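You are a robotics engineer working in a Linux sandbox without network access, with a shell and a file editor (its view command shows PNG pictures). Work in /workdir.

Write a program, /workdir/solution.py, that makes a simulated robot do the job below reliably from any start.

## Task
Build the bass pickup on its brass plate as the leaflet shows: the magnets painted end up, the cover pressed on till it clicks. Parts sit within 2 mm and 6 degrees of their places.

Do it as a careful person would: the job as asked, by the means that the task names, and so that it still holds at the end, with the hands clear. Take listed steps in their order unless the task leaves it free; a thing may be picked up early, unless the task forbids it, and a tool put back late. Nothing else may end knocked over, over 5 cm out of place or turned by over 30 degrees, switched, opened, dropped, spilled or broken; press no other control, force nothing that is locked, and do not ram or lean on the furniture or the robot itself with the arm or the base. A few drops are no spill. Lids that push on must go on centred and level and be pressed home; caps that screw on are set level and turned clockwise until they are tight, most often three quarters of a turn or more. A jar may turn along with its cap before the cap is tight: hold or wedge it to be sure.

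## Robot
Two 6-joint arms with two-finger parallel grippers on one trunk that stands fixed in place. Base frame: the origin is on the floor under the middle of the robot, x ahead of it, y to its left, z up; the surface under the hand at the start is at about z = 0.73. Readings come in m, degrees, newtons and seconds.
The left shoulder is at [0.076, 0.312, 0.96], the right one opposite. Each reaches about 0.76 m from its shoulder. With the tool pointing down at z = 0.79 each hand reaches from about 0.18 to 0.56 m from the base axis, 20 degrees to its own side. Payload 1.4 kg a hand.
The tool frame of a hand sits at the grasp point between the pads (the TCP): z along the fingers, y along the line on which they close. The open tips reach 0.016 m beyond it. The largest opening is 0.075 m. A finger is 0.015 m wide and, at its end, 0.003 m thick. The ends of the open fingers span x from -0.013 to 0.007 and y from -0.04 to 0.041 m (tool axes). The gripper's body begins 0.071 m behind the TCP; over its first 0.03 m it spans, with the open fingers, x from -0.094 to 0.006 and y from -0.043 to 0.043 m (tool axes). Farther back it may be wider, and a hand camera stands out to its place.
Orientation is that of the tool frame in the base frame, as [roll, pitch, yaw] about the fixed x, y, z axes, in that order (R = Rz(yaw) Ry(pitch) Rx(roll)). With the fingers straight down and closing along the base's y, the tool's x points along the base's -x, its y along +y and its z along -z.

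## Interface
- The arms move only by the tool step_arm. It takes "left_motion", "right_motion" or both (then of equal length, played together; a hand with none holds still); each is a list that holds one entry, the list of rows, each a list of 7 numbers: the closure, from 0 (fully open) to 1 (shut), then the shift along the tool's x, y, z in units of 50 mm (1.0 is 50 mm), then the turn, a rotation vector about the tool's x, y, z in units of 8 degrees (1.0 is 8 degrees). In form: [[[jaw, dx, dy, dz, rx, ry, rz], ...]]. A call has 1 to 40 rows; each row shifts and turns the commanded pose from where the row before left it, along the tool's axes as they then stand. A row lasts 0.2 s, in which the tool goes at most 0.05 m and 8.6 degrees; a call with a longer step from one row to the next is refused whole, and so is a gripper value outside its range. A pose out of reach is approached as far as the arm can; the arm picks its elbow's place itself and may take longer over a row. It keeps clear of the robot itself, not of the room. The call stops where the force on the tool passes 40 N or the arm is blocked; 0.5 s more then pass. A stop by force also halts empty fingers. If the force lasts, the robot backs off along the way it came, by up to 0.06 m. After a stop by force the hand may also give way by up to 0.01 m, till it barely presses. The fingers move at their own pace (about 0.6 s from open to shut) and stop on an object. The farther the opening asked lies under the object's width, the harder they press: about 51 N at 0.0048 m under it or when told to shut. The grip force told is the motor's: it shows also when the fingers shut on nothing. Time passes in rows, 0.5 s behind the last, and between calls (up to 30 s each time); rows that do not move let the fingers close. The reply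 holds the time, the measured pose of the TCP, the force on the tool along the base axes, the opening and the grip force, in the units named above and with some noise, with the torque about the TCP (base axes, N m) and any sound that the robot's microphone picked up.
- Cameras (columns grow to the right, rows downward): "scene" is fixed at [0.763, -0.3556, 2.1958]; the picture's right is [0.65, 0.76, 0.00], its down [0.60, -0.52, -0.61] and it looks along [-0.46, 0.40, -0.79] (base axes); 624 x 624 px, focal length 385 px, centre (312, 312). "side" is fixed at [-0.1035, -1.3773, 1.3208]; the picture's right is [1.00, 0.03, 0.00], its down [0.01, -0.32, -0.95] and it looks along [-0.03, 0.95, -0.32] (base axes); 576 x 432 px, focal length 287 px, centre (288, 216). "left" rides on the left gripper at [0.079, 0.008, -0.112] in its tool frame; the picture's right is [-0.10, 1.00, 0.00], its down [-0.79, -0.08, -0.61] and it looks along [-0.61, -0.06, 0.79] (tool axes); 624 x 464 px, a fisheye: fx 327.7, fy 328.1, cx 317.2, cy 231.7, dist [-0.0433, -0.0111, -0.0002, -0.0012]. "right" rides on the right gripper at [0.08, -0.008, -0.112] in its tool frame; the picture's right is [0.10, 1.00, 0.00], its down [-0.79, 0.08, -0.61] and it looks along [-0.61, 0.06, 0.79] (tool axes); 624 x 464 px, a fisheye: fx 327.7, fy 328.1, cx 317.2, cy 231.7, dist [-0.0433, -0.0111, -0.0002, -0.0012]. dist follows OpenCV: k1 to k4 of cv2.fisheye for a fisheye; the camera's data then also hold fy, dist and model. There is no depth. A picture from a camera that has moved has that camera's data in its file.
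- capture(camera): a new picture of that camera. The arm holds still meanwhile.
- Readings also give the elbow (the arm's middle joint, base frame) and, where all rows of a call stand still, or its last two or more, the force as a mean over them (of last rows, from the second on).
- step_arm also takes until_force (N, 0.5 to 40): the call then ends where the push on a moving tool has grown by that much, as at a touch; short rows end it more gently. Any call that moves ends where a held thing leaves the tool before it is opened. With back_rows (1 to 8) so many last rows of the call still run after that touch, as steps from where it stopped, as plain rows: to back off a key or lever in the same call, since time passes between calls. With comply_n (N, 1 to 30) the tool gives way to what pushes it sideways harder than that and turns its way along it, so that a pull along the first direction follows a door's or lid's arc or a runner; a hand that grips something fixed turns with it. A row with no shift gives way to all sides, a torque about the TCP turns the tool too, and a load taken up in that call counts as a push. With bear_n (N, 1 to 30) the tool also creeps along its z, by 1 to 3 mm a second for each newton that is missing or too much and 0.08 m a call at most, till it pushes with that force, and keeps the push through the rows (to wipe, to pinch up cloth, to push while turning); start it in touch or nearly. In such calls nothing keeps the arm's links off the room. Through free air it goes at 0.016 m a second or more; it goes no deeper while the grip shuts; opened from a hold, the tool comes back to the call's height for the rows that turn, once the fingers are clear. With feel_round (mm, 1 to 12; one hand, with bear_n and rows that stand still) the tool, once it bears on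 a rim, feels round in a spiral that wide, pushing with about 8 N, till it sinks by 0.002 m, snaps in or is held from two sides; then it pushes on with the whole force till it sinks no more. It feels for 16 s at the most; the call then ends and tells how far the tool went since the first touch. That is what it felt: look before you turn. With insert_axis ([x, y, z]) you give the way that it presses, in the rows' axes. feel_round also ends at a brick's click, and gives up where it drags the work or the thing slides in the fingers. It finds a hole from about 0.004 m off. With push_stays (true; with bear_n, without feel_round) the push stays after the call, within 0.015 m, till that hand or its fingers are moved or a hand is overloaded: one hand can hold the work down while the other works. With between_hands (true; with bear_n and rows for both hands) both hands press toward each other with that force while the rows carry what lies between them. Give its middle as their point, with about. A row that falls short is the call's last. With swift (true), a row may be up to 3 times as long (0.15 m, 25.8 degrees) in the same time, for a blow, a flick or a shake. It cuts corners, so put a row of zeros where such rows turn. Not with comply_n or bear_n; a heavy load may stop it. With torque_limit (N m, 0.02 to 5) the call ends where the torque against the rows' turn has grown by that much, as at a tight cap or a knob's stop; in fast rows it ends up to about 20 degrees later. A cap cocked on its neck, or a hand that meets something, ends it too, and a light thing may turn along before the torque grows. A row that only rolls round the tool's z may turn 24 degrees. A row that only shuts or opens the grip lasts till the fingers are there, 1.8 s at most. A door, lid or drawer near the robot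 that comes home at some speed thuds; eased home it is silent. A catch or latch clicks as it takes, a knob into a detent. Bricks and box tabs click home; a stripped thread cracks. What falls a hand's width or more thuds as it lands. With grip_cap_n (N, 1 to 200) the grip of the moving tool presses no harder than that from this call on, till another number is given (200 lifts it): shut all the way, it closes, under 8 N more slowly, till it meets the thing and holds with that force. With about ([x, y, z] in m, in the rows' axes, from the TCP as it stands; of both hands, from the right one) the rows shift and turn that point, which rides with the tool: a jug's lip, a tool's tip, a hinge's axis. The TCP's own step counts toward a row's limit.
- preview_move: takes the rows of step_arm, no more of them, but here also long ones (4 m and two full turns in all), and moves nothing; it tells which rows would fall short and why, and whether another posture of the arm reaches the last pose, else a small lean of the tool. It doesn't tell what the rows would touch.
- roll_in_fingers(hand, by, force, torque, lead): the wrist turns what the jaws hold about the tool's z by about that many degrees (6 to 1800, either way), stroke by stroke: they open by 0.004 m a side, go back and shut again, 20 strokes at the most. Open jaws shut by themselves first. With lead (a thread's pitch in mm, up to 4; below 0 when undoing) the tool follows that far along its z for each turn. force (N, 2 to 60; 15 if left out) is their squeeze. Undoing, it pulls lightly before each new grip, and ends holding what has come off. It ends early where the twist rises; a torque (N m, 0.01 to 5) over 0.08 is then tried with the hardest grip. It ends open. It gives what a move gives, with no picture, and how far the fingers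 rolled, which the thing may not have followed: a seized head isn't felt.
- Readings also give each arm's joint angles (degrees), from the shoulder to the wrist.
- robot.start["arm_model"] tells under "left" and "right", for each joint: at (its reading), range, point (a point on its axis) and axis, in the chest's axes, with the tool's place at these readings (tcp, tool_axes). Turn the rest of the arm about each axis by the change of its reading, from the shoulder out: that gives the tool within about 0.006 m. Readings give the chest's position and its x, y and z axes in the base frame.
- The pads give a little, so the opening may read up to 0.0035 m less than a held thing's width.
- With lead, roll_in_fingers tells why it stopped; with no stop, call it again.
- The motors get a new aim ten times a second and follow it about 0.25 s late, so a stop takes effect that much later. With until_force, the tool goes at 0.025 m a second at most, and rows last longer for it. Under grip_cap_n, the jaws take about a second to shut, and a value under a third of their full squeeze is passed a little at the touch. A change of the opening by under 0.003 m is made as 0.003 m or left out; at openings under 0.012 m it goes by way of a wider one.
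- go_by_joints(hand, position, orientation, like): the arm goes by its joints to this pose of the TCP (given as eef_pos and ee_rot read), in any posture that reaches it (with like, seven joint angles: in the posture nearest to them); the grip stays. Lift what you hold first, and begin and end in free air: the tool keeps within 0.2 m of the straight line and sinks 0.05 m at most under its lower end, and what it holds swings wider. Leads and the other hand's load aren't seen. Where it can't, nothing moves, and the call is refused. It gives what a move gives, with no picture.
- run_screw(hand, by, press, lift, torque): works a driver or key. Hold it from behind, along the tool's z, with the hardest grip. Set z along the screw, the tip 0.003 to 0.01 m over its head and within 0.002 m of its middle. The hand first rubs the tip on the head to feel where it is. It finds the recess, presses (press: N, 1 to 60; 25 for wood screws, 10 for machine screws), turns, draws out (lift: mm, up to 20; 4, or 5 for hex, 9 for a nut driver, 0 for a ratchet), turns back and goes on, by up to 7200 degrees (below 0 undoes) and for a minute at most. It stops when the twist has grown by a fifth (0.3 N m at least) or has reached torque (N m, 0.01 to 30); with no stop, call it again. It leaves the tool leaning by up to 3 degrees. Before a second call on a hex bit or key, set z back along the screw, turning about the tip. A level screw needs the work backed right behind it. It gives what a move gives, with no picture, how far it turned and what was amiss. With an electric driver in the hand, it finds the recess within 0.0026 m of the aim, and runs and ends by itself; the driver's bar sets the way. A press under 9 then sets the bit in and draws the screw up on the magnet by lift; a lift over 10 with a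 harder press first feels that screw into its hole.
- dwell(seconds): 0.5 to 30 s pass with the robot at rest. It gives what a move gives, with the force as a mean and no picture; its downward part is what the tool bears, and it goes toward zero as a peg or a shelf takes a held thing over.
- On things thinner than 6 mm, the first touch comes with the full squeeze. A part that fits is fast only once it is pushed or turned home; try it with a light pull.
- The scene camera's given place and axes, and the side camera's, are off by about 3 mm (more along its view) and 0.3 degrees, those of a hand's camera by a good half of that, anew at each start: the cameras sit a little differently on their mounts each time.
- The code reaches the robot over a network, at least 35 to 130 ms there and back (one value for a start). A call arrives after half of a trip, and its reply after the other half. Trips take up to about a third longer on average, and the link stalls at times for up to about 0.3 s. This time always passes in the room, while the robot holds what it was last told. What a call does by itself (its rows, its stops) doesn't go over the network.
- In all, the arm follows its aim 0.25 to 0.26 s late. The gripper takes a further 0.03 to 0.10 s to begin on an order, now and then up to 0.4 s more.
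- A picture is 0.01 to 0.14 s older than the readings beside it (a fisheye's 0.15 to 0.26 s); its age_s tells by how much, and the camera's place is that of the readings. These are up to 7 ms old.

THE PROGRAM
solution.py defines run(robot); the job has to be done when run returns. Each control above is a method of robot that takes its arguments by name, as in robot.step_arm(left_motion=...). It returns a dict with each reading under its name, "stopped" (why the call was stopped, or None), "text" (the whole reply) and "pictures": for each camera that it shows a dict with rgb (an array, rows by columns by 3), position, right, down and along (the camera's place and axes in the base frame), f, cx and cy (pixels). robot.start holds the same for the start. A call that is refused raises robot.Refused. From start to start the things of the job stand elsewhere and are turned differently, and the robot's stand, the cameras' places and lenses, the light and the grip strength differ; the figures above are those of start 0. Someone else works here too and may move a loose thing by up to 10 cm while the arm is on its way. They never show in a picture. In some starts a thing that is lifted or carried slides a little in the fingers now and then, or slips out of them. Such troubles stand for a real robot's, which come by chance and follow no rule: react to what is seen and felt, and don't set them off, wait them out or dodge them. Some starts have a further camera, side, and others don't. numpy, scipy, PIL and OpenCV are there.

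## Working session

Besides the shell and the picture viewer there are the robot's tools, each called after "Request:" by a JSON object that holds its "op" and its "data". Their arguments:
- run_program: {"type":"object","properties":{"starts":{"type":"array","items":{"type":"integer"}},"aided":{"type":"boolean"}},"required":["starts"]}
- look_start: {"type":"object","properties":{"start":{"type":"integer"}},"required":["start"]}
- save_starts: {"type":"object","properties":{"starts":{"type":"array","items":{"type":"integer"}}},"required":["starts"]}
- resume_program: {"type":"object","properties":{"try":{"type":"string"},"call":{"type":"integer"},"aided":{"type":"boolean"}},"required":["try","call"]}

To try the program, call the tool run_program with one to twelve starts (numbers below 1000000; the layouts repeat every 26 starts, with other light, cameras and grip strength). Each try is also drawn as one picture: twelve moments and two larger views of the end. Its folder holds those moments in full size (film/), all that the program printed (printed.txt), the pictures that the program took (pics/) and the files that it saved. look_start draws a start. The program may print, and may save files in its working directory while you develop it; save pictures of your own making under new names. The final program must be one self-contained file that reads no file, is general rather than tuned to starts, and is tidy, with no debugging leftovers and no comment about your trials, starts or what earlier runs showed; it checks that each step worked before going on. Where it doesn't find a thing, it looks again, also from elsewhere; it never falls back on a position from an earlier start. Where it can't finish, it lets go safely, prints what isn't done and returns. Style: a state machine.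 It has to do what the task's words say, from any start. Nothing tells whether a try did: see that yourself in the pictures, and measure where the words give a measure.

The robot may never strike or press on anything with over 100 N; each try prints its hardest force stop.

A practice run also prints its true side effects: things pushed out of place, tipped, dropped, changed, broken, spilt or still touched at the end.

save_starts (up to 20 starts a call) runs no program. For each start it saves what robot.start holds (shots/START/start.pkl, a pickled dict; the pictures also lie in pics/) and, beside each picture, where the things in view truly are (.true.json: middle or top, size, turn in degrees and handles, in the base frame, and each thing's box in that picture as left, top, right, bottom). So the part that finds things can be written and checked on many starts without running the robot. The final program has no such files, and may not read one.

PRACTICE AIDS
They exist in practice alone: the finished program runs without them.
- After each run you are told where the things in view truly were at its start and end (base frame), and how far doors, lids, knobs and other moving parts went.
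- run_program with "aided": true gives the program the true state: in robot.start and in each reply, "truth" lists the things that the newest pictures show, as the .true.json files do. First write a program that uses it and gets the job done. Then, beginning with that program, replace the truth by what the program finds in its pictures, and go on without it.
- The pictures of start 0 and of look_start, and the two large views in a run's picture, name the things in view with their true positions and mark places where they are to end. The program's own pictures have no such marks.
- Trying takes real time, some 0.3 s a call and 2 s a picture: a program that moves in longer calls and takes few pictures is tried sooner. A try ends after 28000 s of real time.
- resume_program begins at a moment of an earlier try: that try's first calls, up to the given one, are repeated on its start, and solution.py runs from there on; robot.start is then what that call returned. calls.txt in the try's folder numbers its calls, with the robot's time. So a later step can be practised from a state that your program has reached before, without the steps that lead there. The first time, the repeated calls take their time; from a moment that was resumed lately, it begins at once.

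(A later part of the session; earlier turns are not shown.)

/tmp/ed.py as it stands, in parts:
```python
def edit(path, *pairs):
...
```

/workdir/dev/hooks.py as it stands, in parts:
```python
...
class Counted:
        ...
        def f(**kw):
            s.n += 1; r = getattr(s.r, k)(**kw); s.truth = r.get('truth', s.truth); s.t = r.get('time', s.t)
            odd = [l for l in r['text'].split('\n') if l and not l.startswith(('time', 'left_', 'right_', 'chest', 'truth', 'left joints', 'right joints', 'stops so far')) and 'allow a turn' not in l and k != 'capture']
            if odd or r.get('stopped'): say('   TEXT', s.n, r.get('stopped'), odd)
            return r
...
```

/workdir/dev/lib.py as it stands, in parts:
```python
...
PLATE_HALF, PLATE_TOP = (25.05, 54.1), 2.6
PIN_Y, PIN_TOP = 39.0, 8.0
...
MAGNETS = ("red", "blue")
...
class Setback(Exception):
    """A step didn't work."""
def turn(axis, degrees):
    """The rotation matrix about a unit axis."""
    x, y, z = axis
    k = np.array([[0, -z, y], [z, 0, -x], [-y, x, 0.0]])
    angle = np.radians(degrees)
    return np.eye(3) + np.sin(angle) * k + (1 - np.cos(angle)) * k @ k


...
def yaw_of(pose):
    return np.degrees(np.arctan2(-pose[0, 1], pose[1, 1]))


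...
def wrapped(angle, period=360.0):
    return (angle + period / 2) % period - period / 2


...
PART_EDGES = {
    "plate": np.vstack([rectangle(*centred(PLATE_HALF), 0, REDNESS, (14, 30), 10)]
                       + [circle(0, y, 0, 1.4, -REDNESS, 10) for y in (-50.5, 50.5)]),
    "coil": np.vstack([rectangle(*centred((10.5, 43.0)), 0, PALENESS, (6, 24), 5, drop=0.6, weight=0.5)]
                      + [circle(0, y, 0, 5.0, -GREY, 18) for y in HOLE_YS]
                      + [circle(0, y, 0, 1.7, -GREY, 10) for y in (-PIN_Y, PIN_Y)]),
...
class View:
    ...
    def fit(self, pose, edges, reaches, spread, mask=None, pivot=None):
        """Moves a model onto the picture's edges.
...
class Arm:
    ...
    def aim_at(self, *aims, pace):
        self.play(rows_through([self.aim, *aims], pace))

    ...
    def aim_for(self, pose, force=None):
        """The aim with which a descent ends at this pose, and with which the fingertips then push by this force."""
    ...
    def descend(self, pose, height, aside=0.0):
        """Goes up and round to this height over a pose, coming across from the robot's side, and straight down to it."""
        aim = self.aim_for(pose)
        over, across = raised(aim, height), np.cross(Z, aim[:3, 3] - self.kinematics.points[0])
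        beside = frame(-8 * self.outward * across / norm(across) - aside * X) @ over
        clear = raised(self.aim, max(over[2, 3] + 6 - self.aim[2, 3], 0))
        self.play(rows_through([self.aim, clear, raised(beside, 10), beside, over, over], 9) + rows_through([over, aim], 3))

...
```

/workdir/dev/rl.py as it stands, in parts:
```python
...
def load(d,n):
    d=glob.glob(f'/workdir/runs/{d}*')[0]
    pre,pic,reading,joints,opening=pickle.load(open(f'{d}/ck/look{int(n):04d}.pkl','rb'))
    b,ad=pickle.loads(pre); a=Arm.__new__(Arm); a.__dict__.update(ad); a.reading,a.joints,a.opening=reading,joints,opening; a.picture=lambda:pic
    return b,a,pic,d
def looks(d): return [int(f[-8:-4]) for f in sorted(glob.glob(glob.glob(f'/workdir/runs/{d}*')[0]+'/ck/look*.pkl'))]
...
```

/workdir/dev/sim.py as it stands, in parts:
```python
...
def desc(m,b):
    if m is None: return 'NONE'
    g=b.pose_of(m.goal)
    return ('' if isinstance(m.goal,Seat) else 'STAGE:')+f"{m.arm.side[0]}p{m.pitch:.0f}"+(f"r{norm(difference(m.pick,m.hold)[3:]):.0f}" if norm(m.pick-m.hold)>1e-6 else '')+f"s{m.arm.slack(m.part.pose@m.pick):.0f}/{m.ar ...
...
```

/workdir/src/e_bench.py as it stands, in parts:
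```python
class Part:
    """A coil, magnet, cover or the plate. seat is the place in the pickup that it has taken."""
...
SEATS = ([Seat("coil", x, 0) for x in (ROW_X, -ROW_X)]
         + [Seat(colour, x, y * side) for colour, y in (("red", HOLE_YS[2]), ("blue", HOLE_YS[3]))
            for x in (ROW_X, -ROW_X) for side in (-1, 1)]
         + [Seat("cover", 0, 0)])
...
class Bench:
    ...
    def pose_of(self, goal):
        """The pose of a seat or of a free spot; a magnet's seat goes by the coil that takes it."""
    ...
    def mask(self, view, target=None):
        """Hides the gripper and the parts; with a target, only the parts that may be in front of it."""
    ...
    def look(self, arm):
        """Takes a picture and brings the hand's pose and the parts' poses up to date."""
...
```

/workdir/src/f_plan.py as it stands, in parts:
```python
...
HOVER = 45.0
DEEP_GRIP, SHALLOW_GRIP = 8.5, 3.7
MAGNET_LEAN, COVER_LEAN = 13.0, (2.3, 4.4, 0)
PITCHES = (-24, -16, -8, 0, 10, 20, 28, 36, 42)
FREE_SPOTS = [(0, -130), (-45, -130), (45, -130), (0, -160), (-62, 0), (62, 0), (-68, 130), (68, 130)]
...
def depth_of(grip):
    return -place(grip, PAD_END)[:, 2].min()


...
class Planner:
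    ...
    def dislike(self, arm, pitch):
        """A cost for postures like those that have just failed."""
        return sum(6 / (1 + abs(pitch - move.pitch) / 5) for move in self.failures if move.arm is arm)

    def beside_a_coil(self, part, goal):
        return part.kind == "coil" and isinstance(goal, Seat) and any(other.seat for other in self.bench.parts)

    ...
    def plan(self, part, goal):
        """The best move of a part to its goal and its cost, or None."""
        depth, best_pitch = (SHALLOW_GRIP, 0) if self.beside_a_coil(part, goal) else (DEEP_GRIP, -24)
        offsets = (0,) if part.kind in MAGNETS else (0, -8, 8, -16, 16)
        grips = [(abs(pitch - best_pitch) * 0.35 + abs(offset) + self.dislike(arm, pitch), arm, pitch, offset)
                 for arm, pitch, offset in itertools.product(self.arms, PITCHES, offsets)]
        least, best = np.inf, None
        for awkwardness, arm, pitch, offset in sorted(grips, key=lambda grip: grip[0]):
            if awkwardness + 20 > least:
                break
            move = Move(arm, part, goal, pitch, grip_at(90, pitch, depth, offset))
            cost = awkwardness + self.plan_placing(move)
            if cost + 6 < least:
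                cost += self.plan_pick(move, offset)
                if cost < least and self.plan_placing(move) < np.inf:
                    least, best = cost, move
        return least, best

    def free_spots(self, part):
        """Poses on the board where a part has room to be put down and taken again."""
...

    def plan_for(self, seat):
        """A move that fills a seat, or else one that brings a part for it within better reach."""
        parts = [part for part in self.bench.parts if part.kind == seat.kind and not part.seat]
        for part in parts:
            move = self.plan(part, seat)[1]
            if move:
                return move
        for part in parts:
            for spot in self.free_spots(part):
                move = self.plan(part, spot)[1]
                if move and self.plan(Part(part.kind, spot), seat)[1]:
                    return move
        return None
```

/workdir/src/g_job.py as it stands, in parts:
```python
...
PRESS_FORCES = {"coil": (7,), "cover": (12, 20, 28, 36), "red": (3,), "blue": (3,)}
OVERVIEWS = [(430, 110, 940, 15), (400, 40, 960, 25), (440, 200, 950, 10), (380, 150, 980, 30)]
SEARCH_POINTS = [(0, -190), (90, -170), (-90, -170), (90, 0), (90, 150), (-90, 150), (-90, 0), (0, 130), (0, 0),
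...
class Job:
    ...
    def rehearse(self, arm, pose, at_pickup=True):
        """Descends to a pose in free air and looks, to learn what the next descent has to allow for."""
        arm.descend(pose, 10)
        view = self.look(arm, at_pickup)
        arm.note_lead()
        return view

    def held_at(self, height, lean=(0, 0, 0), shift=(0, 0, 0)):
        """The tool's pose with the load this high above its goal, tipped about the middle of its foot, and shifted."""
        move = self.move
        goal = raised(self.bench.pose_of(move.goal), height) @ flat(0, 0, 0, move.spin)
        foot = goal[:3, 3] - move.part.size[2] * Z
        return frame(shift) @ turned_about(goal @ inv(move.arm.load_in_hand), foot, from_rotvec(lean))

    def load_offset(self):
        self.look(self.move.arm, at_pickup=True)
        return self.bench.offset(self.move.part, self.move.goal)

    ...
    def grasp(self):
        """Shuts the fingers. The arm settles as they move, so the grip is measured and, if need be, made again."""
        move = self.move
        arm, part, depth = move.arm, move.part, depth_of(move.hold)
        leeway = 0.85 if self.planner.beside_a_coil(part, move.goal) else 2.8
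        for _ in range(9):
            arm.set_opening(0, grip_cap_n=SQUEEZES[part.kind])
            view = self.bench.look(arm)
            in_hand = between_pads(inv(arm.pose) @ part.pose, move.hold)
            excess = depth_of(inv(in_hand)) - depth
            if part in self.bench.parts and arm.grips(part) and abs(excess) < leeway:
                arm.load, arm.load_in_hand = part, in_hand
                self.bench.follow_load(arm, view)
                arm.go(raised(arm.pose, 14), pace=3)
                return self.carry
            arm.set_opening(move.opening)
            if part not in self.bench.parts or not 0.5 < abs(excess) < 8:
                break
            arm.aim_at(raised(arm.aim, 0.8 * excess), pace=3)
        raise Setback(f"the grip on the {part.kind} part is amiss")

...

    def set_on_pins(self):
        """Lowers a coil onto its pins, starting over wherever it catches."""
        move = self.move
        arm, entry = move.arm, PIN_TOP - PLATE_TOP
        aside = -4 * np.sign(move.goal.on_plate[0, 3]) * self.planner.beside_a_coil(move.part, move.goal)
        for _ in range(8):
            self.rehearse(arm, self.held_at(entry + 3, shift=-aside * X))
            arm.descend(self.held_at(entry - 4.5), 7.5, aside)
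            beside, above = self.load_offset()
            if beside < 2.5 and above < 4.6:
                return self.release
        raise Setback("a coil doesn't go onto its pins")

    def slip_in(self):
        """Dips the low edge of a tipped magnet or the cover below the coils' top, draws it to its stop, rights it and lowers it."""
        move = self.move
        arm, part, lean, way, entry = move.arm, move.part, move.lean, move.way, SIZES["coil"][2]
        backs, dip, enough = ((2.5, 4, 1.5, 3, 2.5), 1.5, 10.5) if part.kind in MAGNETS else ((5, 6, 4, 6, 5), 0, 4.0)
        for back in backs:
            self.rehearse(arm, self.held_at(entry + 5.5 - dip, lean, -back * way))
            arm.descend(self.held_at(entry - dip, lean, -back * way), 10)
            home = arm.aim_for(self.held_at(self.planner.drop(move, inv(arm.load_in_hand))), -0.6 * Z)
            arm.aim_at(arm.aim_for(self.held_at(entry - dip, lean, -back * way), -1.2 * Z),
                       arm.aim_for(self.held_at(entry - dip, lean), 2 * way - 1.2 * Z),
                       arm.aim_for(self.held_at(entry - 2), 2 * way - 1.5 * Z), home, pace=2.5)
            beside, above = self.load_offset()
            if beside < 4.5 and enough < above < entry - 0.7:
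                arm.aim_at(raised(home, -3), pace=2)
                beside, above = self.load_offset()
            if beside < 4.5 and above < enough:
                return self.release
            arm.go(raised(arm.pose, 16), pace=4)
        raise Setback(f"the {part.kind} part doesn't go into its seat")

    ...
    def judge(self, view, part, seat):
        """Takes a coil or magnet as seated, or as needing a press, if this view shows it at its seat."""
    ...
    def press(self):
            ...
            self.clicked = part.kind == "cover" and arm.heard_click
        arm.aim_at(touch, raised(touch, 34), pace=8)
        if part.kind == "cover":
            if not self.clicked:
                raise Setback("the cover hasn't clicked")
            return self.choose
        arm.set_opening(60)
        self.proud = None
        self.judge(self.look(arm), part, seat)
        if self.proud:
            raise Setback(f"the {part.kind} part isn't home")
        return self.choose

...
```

View /tmp/p.png

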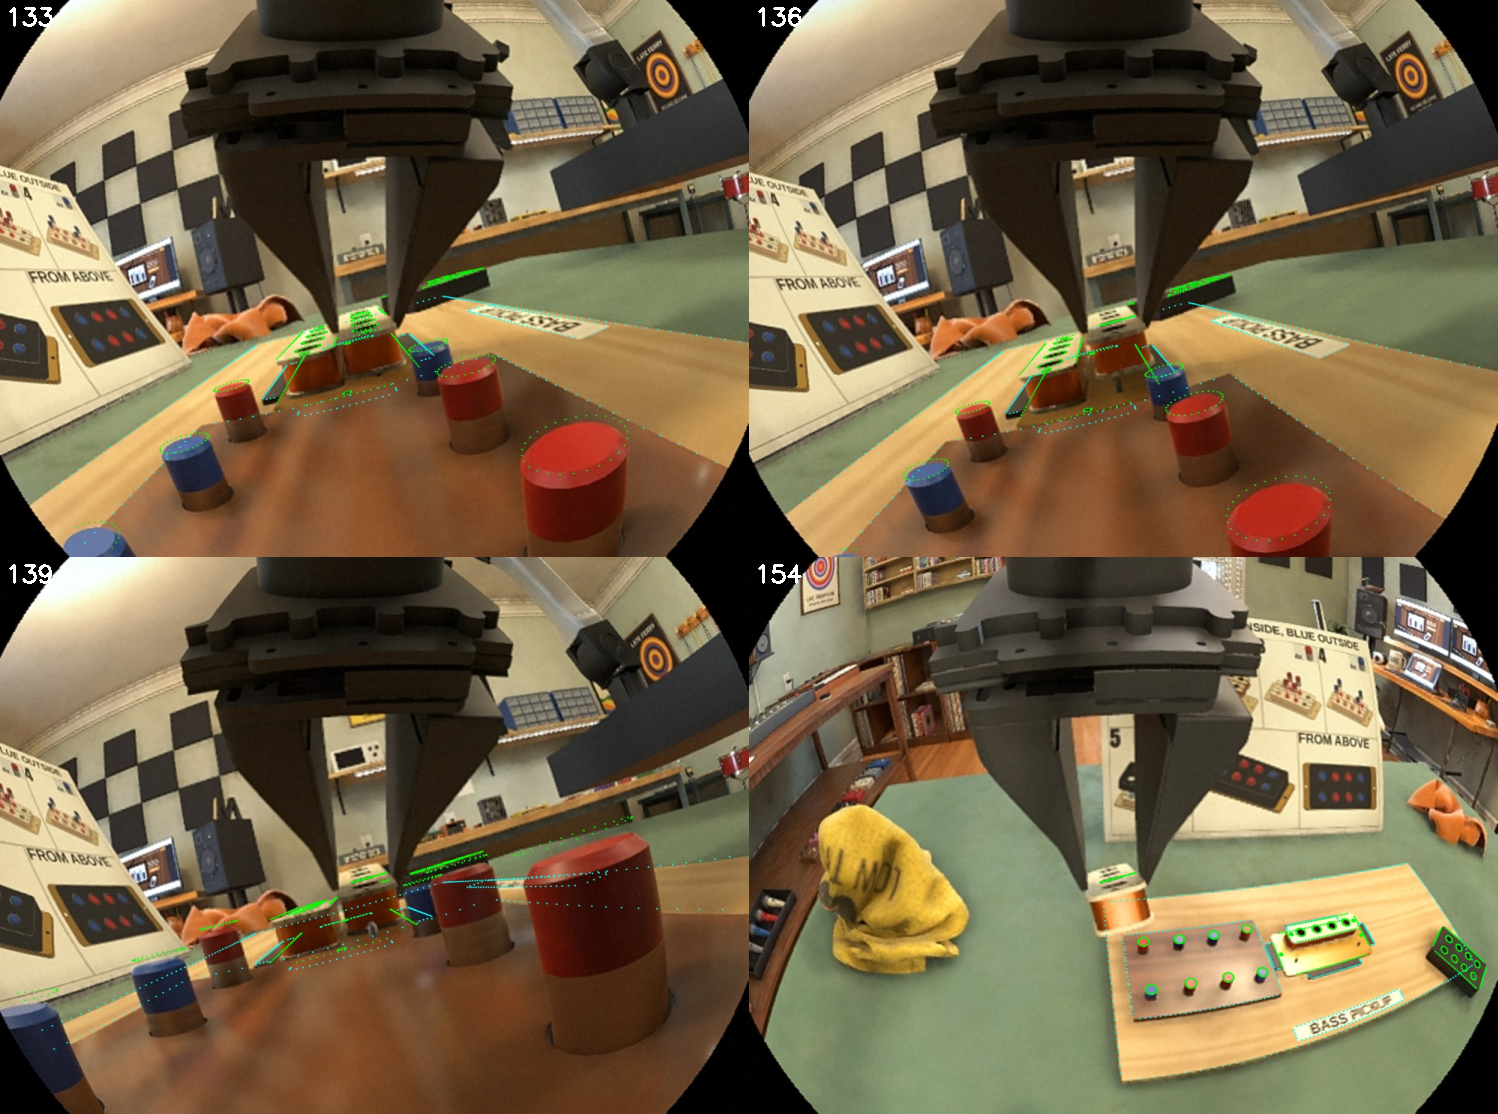

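```bash
cd /workdir && cat dev/rl.py && cat dev/sim.py && cat dev/ed.py dev/build.sh dev/r1.py
```

```text
"""replay looks offline"""
import sys,pickle,glob,time,os; sys.path.insert(0,'/workdir/dev')
import lib
from lib import *
np.set_printoptions(precision=2,suppress=True,linewidth=200)
_h=open('/workdir/dev/hooks.py').read()
exec(_h[_h.index('def nm('):_h.index('_picture = Arm')]); exec(_h[_h.index('def overlay'):_h.index('_look = Bench')])
def load(d,n):
    d=glob.glob(f'/workdir/runs/{d}*')[0]
    pre,pic,reading,joints,opening=pickle.load(open(f'{d}/ck/look{int(n):04d}.pkl','rb'))
    b,ad=pickle.loads(pre); a=Arm.__new__(Arm); a.__dict__.update(ad); a.reading,a.joints,a.opening=reading,joints,opening; a.picture=lambda:pic
    return b,a,pic,d
def looks(d): return [int(f[-8:-4]) for f in sorted(glob.glob(glob.glob(f'/workdir/runs/{d}*')[0]+'/ck/look*.pkl'))]
if __name__=='__main__':
    for n in sys.argv[2:] or looks(sys.argv[1]):
        b,a,pic,d=load(sys.argv[1],n); before=a.pose; n0=list(b.parts); t=time.time()
        v=b.look(a); last={}
        for k,f in v.fits: last.setdefault(k,[]).append('%d/%d'%(f.met,f.shown))
        print(n,a.side[0],v.located,difference(a.pose,before),' '.join(k+':'+','.join(x if len(x)<4 else x[:1]+['..%d..'%len(x)]+x[-1:]) for k,x in last.items() if k!='?'),['GONE '+nm(p) for p in n0 if p not in b.parts] or '',nm(a.load) if a.load else '','%.1fs'%(time.time()-t))
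        overlay(b,v,pic['rgb'],f'{d}/ov/{int(n):04d}.jpg')
import sys,pickle,json,time; sys.path.insert(0,'/workdir/dev')
from lib import *
np.set_printoptions(precision=1,suppress=True,linewidth=200)
class R: pass
def setup(s):
    r=R(); r.start=pickle.load(open(f'/workdir/shots/{s}/start.pkl','rb'))
    T={}
    import glob
    for f in glob.glob(f'/workdir/shots/{s}/pics/*.true.json'):
        for t in json.load(open(f))['things']: T[(t['name'],tuple(t['centre']))]=t
    T=list(T.values())
    C={(550,-50):(0,20),(500,0):(1,18,25),(500,-50):(2,8,19),(500,-100):(3,9,10,13,21),(500,50):(4,12,23,24),(500,100):(5,),(550,50):(6,14),(550,100):(7,),(550,0):(11,15,16,17,22)}
    c=[k for k,v in C.items() if s%26 in v][0]
    arms=[Arm(r,x) for x in ('right','left')]
    for a in arms: a.world=frame((*c,739))
    b=Bench(); b.leaflet=165
    for t in T:
        for kind in ('coil','cover'):
            if kind in t['name']:
                m=np.array(t['centre'])*1000-(*c,739); yaw=t['yaw']+90
                o=np.abs(m[:2])-BOARD_HALF; k=o.argmax(); n=np.zeros(3); n[k]=np.sign(m[k])
                Rm=turn(np.cross(Z,n),t['tilt'])@turn(Z,yaw)
                b.parts.append(Part(kind,frame(m,Rm)@frame((0,0,SIZES[kind][2]/2))))
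    for (x,y),col in zip(RACK_SLOTS,'blue red red blue red blue blue red'.split()): b.parts.append(Part(col,frame((x,y,SIZES[col][2]))))
    return arms,b,c
def desc(m,b):
    if m is None: return 'NONE'
    g=b.pose_of(m.goal)
    return ('' if isinstance(m.goal,Seat) else 'STAGE:')+f"{m.arm.side[0]}p{m.pitch:.0f}"+(f"r{norm(difference(m.pick,m.hold)[3:]):.0f}" if norm(m.pick-m.hold)>1e-6 else '')+f"s{m.arm.slack(m.part.pose@m.pick):.0f}/{m.arm.slack(g@flat(0,0,0,m.spin)@m.hold):.0f}"
if __name__=='__main__':
  for s in map(int,sys.argv[1:]):
    arms,b,c=setup(s); P=Planner(arms,b); out=[]; t0=time.time()
    for seat in SEATS:
        ps=[p for p in b.parts if p.kind==seat.kind and not p.seat]
        if not ps: out.append('-'); b.parts.append(Part(seat.kind,b.pose_of(seat))); b.parts[-1].seat=seat; continue
        m=P.plan_for(seat); out.append(desc(m,b))
        if m and not isinstance(m.goal,Seat):
            m.part.pose=m.goal; m=P.plan_for(seat); out.append(desc(m,b))
        p=m.part if m else ps[0]
        p.pose=b.pose_of(seat); p.seat=seat
    m=P.press(b.parts[[p.kind for p in b.parts].index('cover')]); a,g=(m.arm,m.hold) if m else (None,None)
    out.append('press:%s p%.0f y%.0f'%(a.side[0],np.degrees(np.arcsin(-g[2,0])),yaw_of(g)) if a else 'NOPRESS')
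    a,g=P.viewpoint(np.array([0,0,18.]),60,(20,10,30,0))
    out.append('insp:%s p%.0f y%.0f'%(a.side[0],np.degrees(np.arcsin(-g[2,0])),yaw_of(g)) if a else 'NOINSP')
    print(s,c,*out,f'{time.time()-t0:.0f}s',flush=True)
def edit(path, *pairs):
    s = open(path).read()
    for a, b in pairs:
        if isinstance(a, tuple):
            i = s.index(a[0]); j = s.index(a[1], i + 1) if a[1] else len(s)
            s = s[:i] + b + s[j:]
        else:
            assert s.count(a) == 1, (s.count(a), a)
            s = s.replace(a, b)
    open(path, 'w').write(s)
#!/bin/bash
cd /workdir; cat src/*.py > dev/lib.py
if [ -z "$1" ]; then cp dev/lib.py solution.py; else cat dev/lib.py dev/hooks.py $1 > solution.py; fi
python3 -m py_compile solution.py
def run(robot):
    drive(robot)
```

```bash
cd /workdir && cat > dev/t16.py <<'E'
import sys,re; sys.path.insert(0,'/workdir/dev')
from rl import *
for run in sys.argv[1:]:
    L=open(glob.glob(f'/workdir/runs/{run}*')[0]+'/log.txt').read().split('\n'); last=None
    for l in L:
        m=re.match(r' look (\d+)',l)
        if m: last=int(m.group(1))
        if l.startswith('TRIAL') and 'second' in l:
            b,a,pic,d=load(run,last); v=b.look(a); c=a.load; f=[p for p in b.parts if p.seat][0]
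            free=v.fit(f.pose,PART_EDGES['coil'],(4,3,2),(1.5,1.5,0.05,0.05,0.05,1),b.mask(v,f))
            seat=b.pose_of(SEATS[1])
            print(run,last,l.split()[1:3],l.split()[-1],'vs seat',(c.pose-seat)[:3,3],'vs kept first',(c.pose-f.pose)[:2,3]+(22.5,0),'vs refit',(c.pose-free.pose)[:2,3]+(22.5,0),'%d/%d'%(free.met,free.shown),'first-seat',(f.pose-b.pose_of(SEATS[0]))[:2,3],'depth %.1f'%depth_of(inv(a.load_in_hand)),'yaw %.1f %.1f'%(wrapped(yaw_of(c.pose)-yaw_of(f.pose),180),wrapped(yaw_of(c.pose)-yaw_of(seat),180)))
E
dev/build.sh dev/r1.py; python3 dev/t16.py 019_start0 019_start11 019_start3 019_start6 019_start9
```

```text
019_start0 126 ['r', '28'] IN vs seat [ 0.39 -0.08  3.96] vs kept first [ 0.48 -0.25] vs refit [ 0.48 -0.24] 92/99 first-seat [-0.09  0.04] depth 3.2 yaw -0.5 -0.1
019_start0 132 ['r', '28'] IN vs seat [0.53 0.72 3.67] vs kept first [0.45 0.55] vs refit [0.46 0.55] 93/101 first-seat [0.08 0.04] depth 3.2 yaw -0.4 -0.1
019_start0 138 ['r', '28'] IN vs seat [ 0.31 -0.04  3.85] vs kept first [ 0.31 -0.16] vs refit [ 0.32 -0.16] 97/104 first-seat [ 0.01 -0.01] depth 3.3 yaw -0.2 -0.0
019_start0 148 ['r', '28'] IN vs seat [ 0.34 -0.01  3.75] vs kept first [ 0.39 -0.18] vs refit [ 0.39 -0.18] 96/103 first-seat [-0.06  0.04] depth 3.2 yaw -0.3 0.1
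019_start0 154 ['r', '28'] IN vs seat [ 0.09 -0.6   4.59] vs kept first [ 0.21 -0.79] vs refit [ 0.2  -0.79] 99/105 first-seat [-0.12  0.05] depth 3.3 yaw -0.3 0.2
019_start0 168 ['r', '28'] IN vs seat [-0.43 -0.74  4.32] vs kept first [-0.52 -1.08] vs refit [-0.5  -1.08] 104/109 first-seat [0.09 0.22] depth 3.6 yaw -0.2 -0.1
019_start0 174 ['r', '28'] IN vs seat [-0.62  0.29  4.41] vs kept first [-0.65 -0.05] vs refit [-0.64 -0.06] 105/111 first-seat [0.03 0.21] depth 3.6 yaw -0.2 0.0
019_start11 135 ['l', '-16'] IN vs seat [-1.84 -0.38  3.17] vs kept first [-2.07 -0.29] vs refit [-2.06 -0.29] 90/91 first-seat [0.23 0.09] depth 4.6 yaw -0.1 0.0
019_start11 149 ['l', '-16'] no vs seat [-0.3   0.4   5.42] vs kept first [-0.67  0.93] vs refit [-0.67  0.93] 91/91 first-seat [ 0.37 -0.38] depth 4.5 yaw 0.0 -0.2
019_start11 163 ['l', '-16'] IN vs seat [-1.22  0.03  4.02] vs kept first [-1.72  0.61] vs refit [-1.71  0.59] 91/92 first-seat [ 0.5  -0.43] depth 4.5 yaw 0.0 -0.2
019_start11 177 ['l', '-16'] no vs seat [0.35 0.54 5.52] vs kept first [0.22 1.01] vs refit [0.21 1.02] 79/80 first-seat [ 0.14 -0.4 ] depth 4.4 yaw -0.1 -0.2
019_start11 191 ['l', '-16'] no vs seat [ 0.68 -0.86  5.77] vs kept first [ 0.19 -0.53] vs refit [ 0.19 -0.53] 77/80 first-seat [ 0.49 -0.31] depth 4.5 yaw -0.3 -0.4
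019_start11 205 ['l', '-16'] no vs seat [-0.19  0.06  5.8 ] vs kept first [-0.06  0.46] vs refit [-0.04  0.46] 78/84 first-seat [-0.14 -0.4 ] depth 4.5 yaw 0.0 0.0
019_start11 219 ['l', '-16'] IN vs seat [-1.09 -0.69  4.59] vs kept first [-1.51 -0.54] vs refit [-1.52 -0.55] 91/91 first-seat [ 0.43 -0.14] depth 4.5 yaw -0.1 0.0
019_start3 121 ['l', '42'] IN vs seat [0.56 0.98 4.36] vs kept first [0.71 0.43] vs refit [0.67 0.37] 94/110 first-seat [-0.15  0.53] depth 3.4 yaw -0.1 -0.4
019_start3 127 ['l', '42'] IN vs seat [-0.02  0.44  2.32] vs kept first [ 0.22 -0.42] vs refit [ 0.23 -0.48] 93/111 first-seat [-0.24  0.84] depth 3.3 yaw 0.6 0.0
019_start3 133 ['l', '42'] IN vs seat [0.29 0.29 1.98] vs kept first [0.44 0.04] vs refit [ 0.18 -0.32] 86/122 first-seat [-0.14  0.23] depth 3.0 yaw 0.8 0.2
019_start3 195 ['r', '0'] IN vs seat [ 0.14 -0.32  4.22] vs kept first [ 0.24 -0.46] vs refit [ 0.26 -0.44] 82/89 first-seat [-0.1   0.11] depth 3.7 yaw -0.2 -0.1
019_start3 201 ['r', '0'] IN vs seat [ 0.56 -0.98  4.6 ] vs kept first [ 0.66 -0.78] vs refit [ 0.67 -0.8 ] 74/83 first-seat [-0.1  -0.23] depth 3.7 yaw -0.3 -0.2
019_start3 207 ['r', '0'] IN vs seat [-0.2  -0.    4.25] vs kept first [-0.19  0.15] vs refit [-0.18  0.16] 96/96 first-seat [-0.01 -0.19] depth 3.8 yaw -0.0 -0.0
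019_start3 213 ['r', '0'] IN vs seat [-0.29 -0.96  4.33] vs kept first [-0.26 -0.69] vs refit [-0.27 -0.69] 95/95 first-seat [-0.03 -0.31] depth 3.9 yaw -0.2 -0.2
019_start3 219 ['r', '0'] IN vs seat [ 0.16 -0.49  4.11] vs kept first [ 0.22 -0.21] vs refit [ 0.24 -0.21] 87/89 first-seat [-0.06 -0.31] depth 3.7 yaw -0.1 -0.1
019_start3 225 ['r', '0'] IN vs seat [0.05 0.13 4.39] vs kept first [0.16 0.43] vs refit [0.17 0.42] 86/91 first-seat [-0.11 -0.33] depth 3.6 yaw -0.2 -0.1
019_start3 239 ['r', '0'] IN vs seat [ 0.94 -1.08  3.99] vs kept first [ 0.16 -0.31] vs refit [ 0.1  -0.32] 84/88 first-seat [ 0.78 -0.81] depth 3.6 yaw 0.2 -0.1
019_start6 150 ['l', '42'] IN vs seat [ 0.35 -0.17  3.71] vs kept first [ 0.41 -0.33] vs refit [ 0.41 -0.34] 105/113 first-seat [-0.06  0.21] depth 3.2 yaw 0.2 0.2
019_start6 156 ['l', '42'] IN vs seat [-0.41  0.31  4.52] vs kept first [-0.32  0.13] vs refit [-0.31  0.12] 121/129 first-seat [-0.09  0.23] depth 3.4 yaw 0.0 -0.0
019_start6 162 ['l', '42'] IN vs seat [ 0.1  -0.56  4.02] vs kept first [ 0.21 -0.7 ] vs refit [ 0.21 -0.7 ] 113/127 first-seat [-0.11  0.21] depth 3.3 yaw 0.2 0.1
019_start6 172 ['l', '42'] IN vs seat [0.52 0.75 3.93] vs kept first [0.44 0.2 ] vs refit [0.45 0.2 ] 106/113 first-seat [0.07 0.56] depth 3.3 yaw 0.2 0.0
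019_start6 178 ['l', '42'] IN vs seat [-0.11 -0.16  3.8 ] vs kept first [-0.06 -0.49] vs refit [-0.05 -0.5 ] 120/127 first-seat [-0.05  0.34] depth 3.3 yaw -0.0 -0.0
019_start6 184 ['l', '42'] IN vs seat [0.02 0.23 3.85] vs kept first [-0.07  0.1 ] vs refit [-0.07  0.09] 118/127 first-seat [0.09 0.21] depth 3.3 yaw -0.1 0.0
019_start6 190 ['l', '42'] IN vs seat [-0.28  0.67  4.52] vs kept first [-0.3   0.37] vs refit [-0.3   0.37] 120/128 first-seat [0.02 0.39] depth 3.3 yaw -0.1 0.0
019_start9 144 ['r', '0'] IN vs seat [ 0.27 -0.51  3.97] vs kept first [ 0.55 -0.55] vs refit [ 0.56 -0.55] 71/85 first-seat [-0.28  0.2 ] depth 3.7 yaw -0.2 -0.1
019_start9 154 ['r', '0'] IN vs seat [ 0.42 -0.59  2.29] vs kept first [ 0.62 -0.36] vs refit [ 0.62 -0.37] 69/83 first-seat [-0.2  -0.08] depth 2.1 yaw 0.1 0.0
019_start9 160 ['r', '0'] IN vs seat [-0.42 -0.01  4.63] vs kept first [-0.13  0.23] vs refit [-0.14  0.23] 81/96 first-seat [-0.29 -0.08] depth 2.5 yaw 0.1 -0.0
019_start9 172 ['r', '0'] IN vs seat [ 0.17 -0.55  2.81] vs kept first [-0.32 -0.29] vs refit [-0.33 -0.3 ] 93/95 first-seat [ 0.48 -0.11] depth 2.8 yaw -0.0 0.1
019_start9 182 ['r', '0'] IN vs seat [-0.23  0.04  2.69] vs kept first [-0.55  0.16] vs refit [-0.55  0.15] 96/96 first-seat [0.32 0.03] depth 2.6 yaw -0.2 -0.0
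019_start9 192 ['r', '0'] IN vs seat [ 0.21 -0.4   2.98] vs kept first [-0.22 -0.48] vs refit [-0.21 -0.49] 94/94 first-seat [0.43 0.2 ] depth 2.8 yaw -0.0 -0.1
019_start9 204 ['r', '0'] IN vs seat [-0.32  0.13  3.24] vs kept first [-0.46  0.04] vs refit [-0.44  0.04] 96/96 first-seat [0.14 0.21] depth 3.1 yaw -0.3 -0.1
```

```bash
cd /workdir && ls runs/018_start4/ runs/018_start4/film; python3 - <<'E'
import sys; sys.path.insert(0,'dev')
from rl import *
print(looks('018_start4'))
ims=[]
for n in looks('018_start4'):
    if 66<=n<=110:
        b,a,pic,d=load('018_start4',n); im=pic['rgb'][::-1,::-1,::-1].copy(); cv2.putText(im,str(n),(5,25),0,.8,(255,255,255),2); ims.append(im)
ims=ims[:6]
cv2.imwrite('/tmp/p.png',np.vstack([np.hstack(ims[:3]),np.hstack(ims[3:6])]))
E
```

```text
runs/018_start4/:
calls.txt
ck
film
film.png
log.txt
moves.pkl
ov
pics
printed.txt
solution.py

runs/018_start4/film:
00_0s.png
01_24s.png
02_48s.png
03_74s.png
04_100s.png
05_125s.png
06_182s.png
07_234s.png
08_290s.png
09_361s.png
10_455s.png
11_544s.png
[18, 21, 24, 27, 31, 34, 37, 40, 44, 50, 53, 56, 59, 64, 68, 73, 77, 81, 85, 89, 93, 97, 101, 106, 110, 114, 119, 124, 129, 134, 139, 144, 149, 153, 157, 161, 165, 169, 173, 177, 182, 186, 190, 195, 200, 205, 210, 215, 220, 225, 229, 233, 237, 241, 245, 249, 253, 258, 262, 266, 271, 276, 281, 286, 291, 296]
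```

View /tmp/p.png

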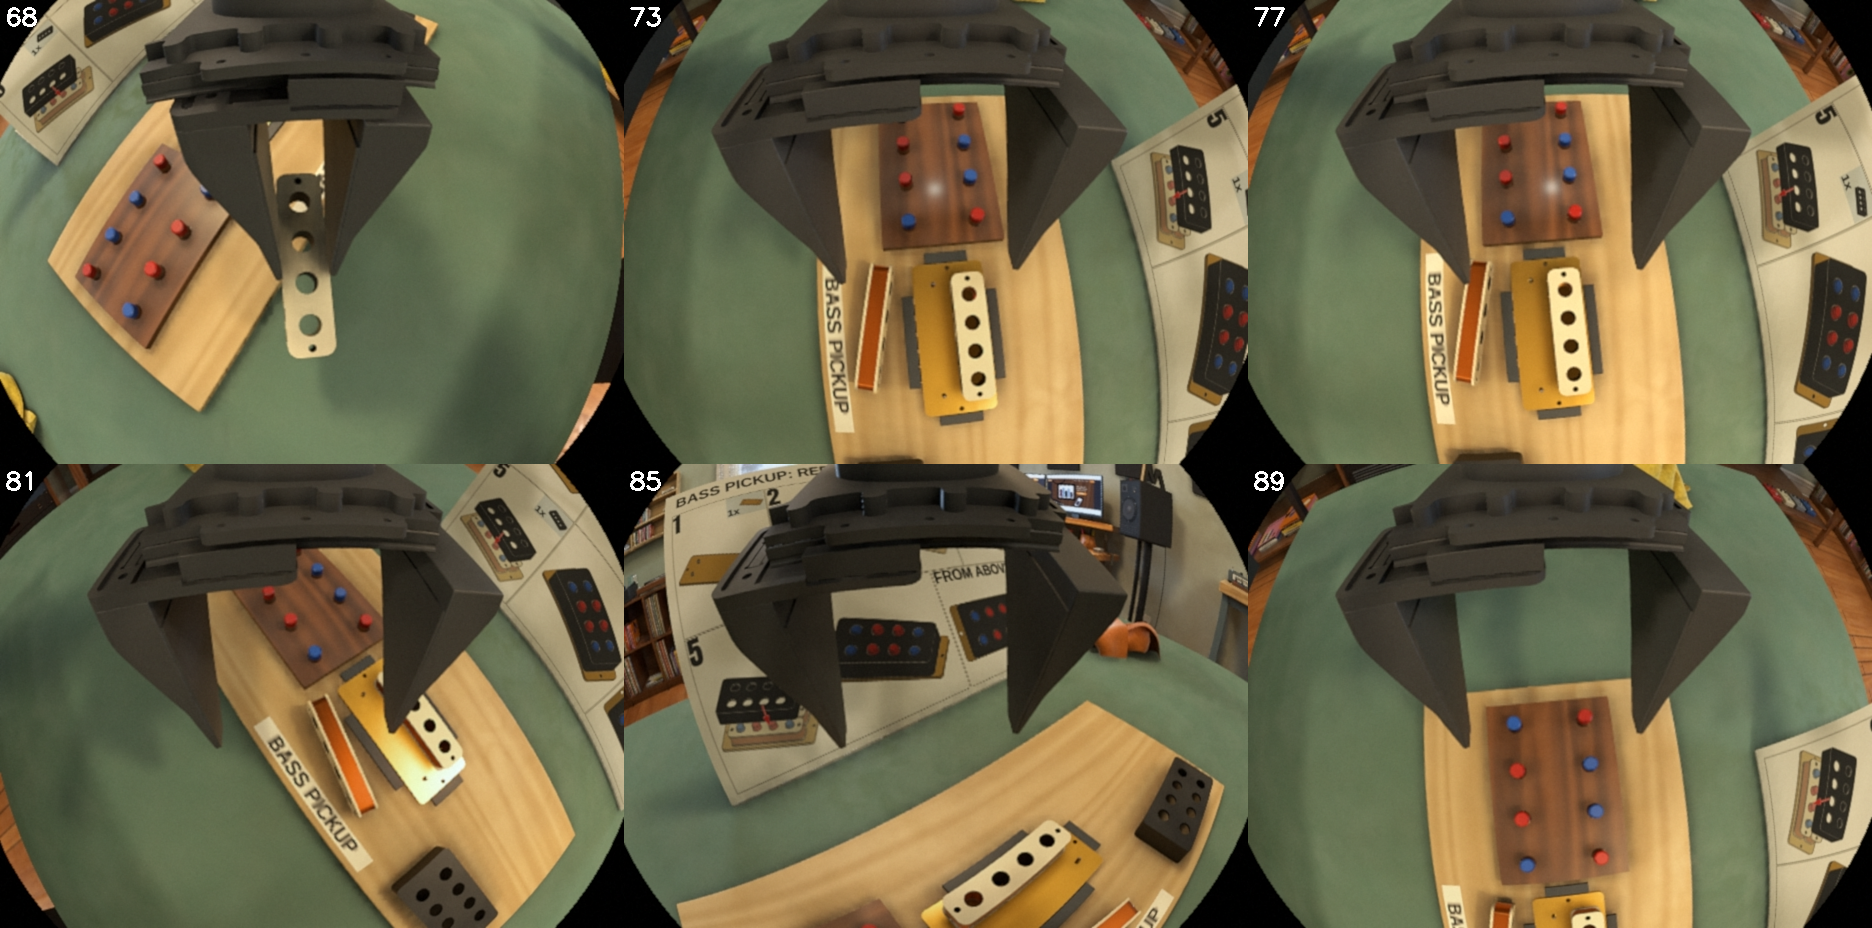

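```bash
cd /workdir
python3 - <<'E'
import sys; sys.path.insert(0,'dev')
from ed import edit
edit('src/g_job.py',
(('    def set_on_pins(self):','    def slip_in(self):'),'''    def set_on_pins(self):
        """Lowers a coil onto its pins. While it rests on their tops it is stirred, each time a little wider."""
        move = self.move
        arm, entry = move.arm, PIN_TOP - PLATE_TOP
        aside = -4 * np.sign(move.goal.on_plate[0, 3]) * self.planner.beside_a_coil(move.part, move.goal)
        for _ in range(4):
            self.rehearse(arm, self.held_at(entry + 3, shift=-aside * X))
            arm.descend(self.held_at(entry - 2.5), 5.5, aside)
            beside, above = self.load_offset()
            for force in STIR_FORCES:
                if above > ON_PINS and beside < 4:
                    pushes = [force * turn(Z, angle) @ X for angle in range(0, 361, 45)] + [0]
                    arm.aim_at(*[arm.aim_for(self.held_at(entry - 1), push - 0.4 * Z) for push in pushes], pace=5)
                    beside, above = self.load_offset()
            if beside < 2.5 and above <= ON_PINS:
                return self.release
        raise Setback("a coil doesn't go onto its pins")

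'''),
('OVERVIEWS = [','STIR_FORCES = (0.5, 0.9, 1.4)\nON_PINS = 4.75\nOVERVIEWS = ['),
('leeway = 0.85 if','leeway = 0.65 if'),
('''        self.judge(self.look(arm), part, seat)
        if self.proud:
            raise''','''        self.judge(self.look(arm), part, seat)
        if self.proud:
            self.proud = None
            raise'''),
)
edit('src/f_plan.py',
('8.5, 3.7','8.5, 3.5'),
('PITCHES = (-24, -16, -8, 0, 10, 20, 28, 36, 42)','PITCHES = (-24, -16, -8, 0, 10, 20, 28, 36, 42, 48, 54)\nAWKWARD = 45.0'),
('''        depth, best_pitch = (SHALLOW_GRIP, 0) if self.beside_a_coil(part, goal) else (DEEP_GRIP, -24)
''','''        shallow = self.beside_a_coil(part, goal)
        depth, best_pitch = (SHALLOW_GRIP, 0) if shallow else (DEEP_GRIP, -24)
'''),
('''        grips = [(abs(pitch - best_pitch) * 0.35 + abs(offset) + self.dislike(arm, pitch), arm, pitch, offset)
''','''        grips = [(abs(pitch - best_pitch) * 0.35 + (max(pitch - 28, 0) + abs(offset)) * (1 + shallow)
                  + self.dislike(arm, pitch), arm, pitch, offset)
'''),
(('    def plan_for(self, seat):',None),'''    def plan_for(self, seat):
        """A move that fills a seat, or one that first brings a part for it within better reach, or None.

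        Only the first coil can be gripped deep, so that should be the one that is harder to reach.
        """
        parts = [part for part in self.bench.parts if part.kind == seat.kind and not part.seat]
        plans = filter(lambda plan: plan[1], (self.plan(part, seat) for part in parts))
        cost, move = max(itertools.islice(plans, 2 if seat.kind == "coil" else 1),
                         key=lambda plan: plan[0], default=(np.inf, None))
        for part in parts if move is None else [move.part] if cost > AWKWARD and seat.kind not in MAGNETS else []:
            for spot in self.free_spots(part):
                if self.plan(Part(part.kind, spot), seat)[0] < cost - 12:
                    staging = self.plan(part, spot)[1]
                    if staging:
                        return staging
        return move

'''))
edit('dev/sim.py',
("        m=P.plan_for(seat); out.append(desc(m,b))\n        if m and","        if seat.kind in MAGNETS and SEATS.index(seat) not in (2,9): ps[0].pose=b.pose_of(seat); ps[0].seat=seat; continue\n        m=P.plan_for(seat); out.append('|'+seat.kind+':'+desc(m,b)+'[%s]'%','.join('%.0f'%P.plan(p,seat)[0] for p in ps[:1 if seat.kind in MAGNETS else 2]))\n        if m and"),
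("m=P.plan_for(seat); out.append(desc(m,b))\n        p=","m=P.plan_for(seat); out.append(desc(m,b)+'[%.0f]'%P.plan(m.part,seat)[0])\n        p="))
E
tail -c 200 src/f_plan.py | cat -A | tail -4; dev/build.sh dev/r1.py; (OMP_NUM_THREADS=1 python3 dev/sim.py $(seq 0 12) > /tmp/s1.txt 2>&1 & OMP_NUM_THREADS=1 python3 dev/sim.py $(seq 13 25) > /tmp/s2.txt 2>&1; wait); cat /tmp/s1.txt /tmp/s2.txt | sed 's/press.*insp[^ ]* [^ ]* [^ ]*//'
```

```text
                    if staging:$
                        return staging$
        return move$
$
Still running in the background as job /tmp/bash_jobs.1000/a46fde53676c (pid 6740).
```

```bash
cd /workdir; cat /tmp/bash_jobs.1000/a46fde53676c/rc 2>/dev/null; pgrep -af sim.py; cat /tmp/s1.txt /tmp/s2.txt | sed 's/press.*insp[^ ]* [^ ]* [^ ]*//'
```

```text
0
0 (550, -50) |coil:STAGE:rp28s15/15[58,24] rp-24s15/9[28] |coil:rp-16s27/9[35] |red:rp28s8/18[52] |blue:lp28s19/13[50] |cover:STAGE:rp20s27/13[51] rp-24s15/11[30]  22s
1 (500, 0) |coil:STAGE:rp36s11/31[54,39] lp28s27/12[40] |coil:rp20s36/12[32] |red:lp-24s26/11[32] |blue:lp-24s18/17[33] |cover:rp28s21/15[42]  25s
2 (500, -50) |coil:rp-24r6s13/9[35,25] |coil:rp10s27/13[29] |red:rp-24s9/18[39] |blue:lp-24s15/11[38] |cover:rp-24s39/9[29]  11s
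3 (500, -100) |coil:STAGE:lp54s18/4[77,21] rp20s21/18[37] |coil:rp0s23/14[26] |red:rp-24s11/18[31] |blue:rp28s12/32[46] |cover:rp-16s22/14[28]  26s
4 (500, 50) |coil:STAGE:rp20s41/16[25,50] lp20s28/13[36] |coil:lp10s45/13[27] |red:lp-24s26/15[35] |blue:lp-24s24/22[29] |cover:lp28s15/20[41]  35s
5 (500, 100) |coil:lp20s14/18[38,35] |coil:lp28r6s13/25[41] |red:lp-24s24/15[28] |blue:lp-24s25/24[27] |cover:lp-24s17/16[25]  10s
6 (550, 50) |coil:STAGE:rp-24s10/20[64,71] STAGE:lp36s8/25[64] |coil:lp28s10/10[43] |red:lp-24s15/3[38] |blue:lp-24s15/10[32] |cover:lp36s19/11[57]  110s
7 (550, 100) |coil:STAGE:lp-24r12s8/15[inf,48] lp-24s15/11[25] |coil:NONE[inf] |red:lp-24s21/11[33] |blue:lp-24s15/11[31] |cover:lp28s12/11[49]  168s
8 (500, -50) |coil:rp-24s8/10[33,25] |coil:rp10s21/13[30] |red:rp-24s9/18[39] |blue:lp-24s15/11[38] |cover:rp-24s34/9[29]  12s
9 (500, -100) |coil:rp-24s11/16[25,20] |coil:rp0s20/14[26] |red:rp-24s12/18[31] |blue:rp28s12/32[46] |cover:rp-24s33/16[22]  10s
10 (500, -100) |coil:rp-8s15/12[36,37] |coil:rp20s20/23[30] |red:rp-24s12/18[31] |blue:rp28s12/32[46] |cover:rp-24s33/16[22]  14s
11 (550, 0) |coil:STAGE:rp28s12/13[41,66] rp-24s15/3[46] |coil:lp-24s38/5[46] |red:lp28s30/9[51] |blue:lp-24s12/6[42] |cover:rp-24s24/5[42]  76s
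12 (500, 50) |coil:STAGE:lp-24r12s9/27[32,48] lp-24s8/10[32] |coil:lp10s34/13[29] |red:lp-24s26/15[35] |blue:lp-24s24/22[29] |cover:lp28s15/20[41]  51s
13 (500, -100) |coil:rp-24s12/16[25,19] |coil:rp0s37/14[24] |red:rp-24s11/18[31] |blue:rp28s12/32[46] |cover:rp10s34/17[33]  11s
14 (550, 50) |coil:STAGE:rp48s13/14[82,38] STAGE:rp28s8/11[63] |coil:lp28s18/10[39] |red:lp-24s15/3[38] |blue:lp-24s15/9[32] |cover:STAGE:rp28s30/8[75] lp36s10/11[61]  141s
15 (550, 0) |coil:lp48s45/9[68,46] |coil:rp-24s16/5[50] |red:lp28s30/9[51] |blue:lp-24s12/6[42] |cover:STAGE:rp-8s12/13[63] rp-24s15/5[44]  56s
16 (550, 0) |coil:STAGE:lp42r18s8/7[86,69] STAGE:rp36s29/7[69] |coil:rp-24s13/5[51] |red:lp28s30/9[51] |blue:lp-24s12/6[42] |cover:rp-24s29/5[42]  67s
17 (550, 0) |coil:STAGE:lp54r6s7/10[93,51] rp-24s10/5[51] |coil:rp-24s9/5[54] |red:lp28s30/9[51] |blue:lp-24s12/6[42] |cover:STAGE:rp28s28/13[63] rp-24s15/5[45]  96s
18 (500, 0) |coil:STAGE:rp42r18s10/27[82,44] rp28s13/12[44] |coil:rp28s25/17[33] |red:lp-24s26/11[32] |blue:lp-24s18/17[33] |cover:rp28s28/15[40]  31s
19 (500, -50) |coil:STAGE:rp-24r12s7/8[48,36] rp20s29/13[36] |coil:rp20s18/19[32] |red:rp-24s9/18[39] |blue:lp-24s15/11[38] |cover:rp-24s39/9[28]  21s
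20 (550, -50) |coil:STAGE:rp20s27/13[57,62] STAGE:rp28s19/22[57] |coil:rp-16s15/9[38] |red:rp28s8/18[52] |blue:lp28s19/13[50] |cover:rp-24s25/11[27]  28s
21 (500, -100) |coil:rp-24s8/16[28,20] |coil:rp0s20/14[26] |red:rp-24s12/18[31] |blue:rp28s12/32[46] |cover:rp-24s29/16[22]  10s
22 (550, 0) |coil:STAGE:rp42s10/16[73,48] rp-24s14/4[50] |coil:rp-24s15/5[50] |red:lp28s30/9[51] |blue:lp-24s12/6[42] |cover:rp-24s25/5[42]  64s
23 (500, 50) |coil:STAGE:rp28r18s44/11[56,80] STAGE:rp28s25/22[56] |coil:rp28s11/11[42] |red:lp-24s26/15[35] |blue:lp-24s24/22[29] |cover:lp28s13/20[43]  44s
24 (500, 50) |coil:STAGE:rp20s22/16[45,51] lp28s9/18[45] |coil:lp10s23/13[29] |red:lp-24s26/15[35] |blue:lp-24s24/22[29] |cover:lp28s12/20[43]  58s
25 (500, 0) |coil:STAGE:rp28r18s10/15[60,41] rp28s15/12[45] |coil:rp28s24/17[33] |red:lp-24s26/11[32] |blue:lp-24s18/17[33] |cover:rp28s34/15[40]  27s
```

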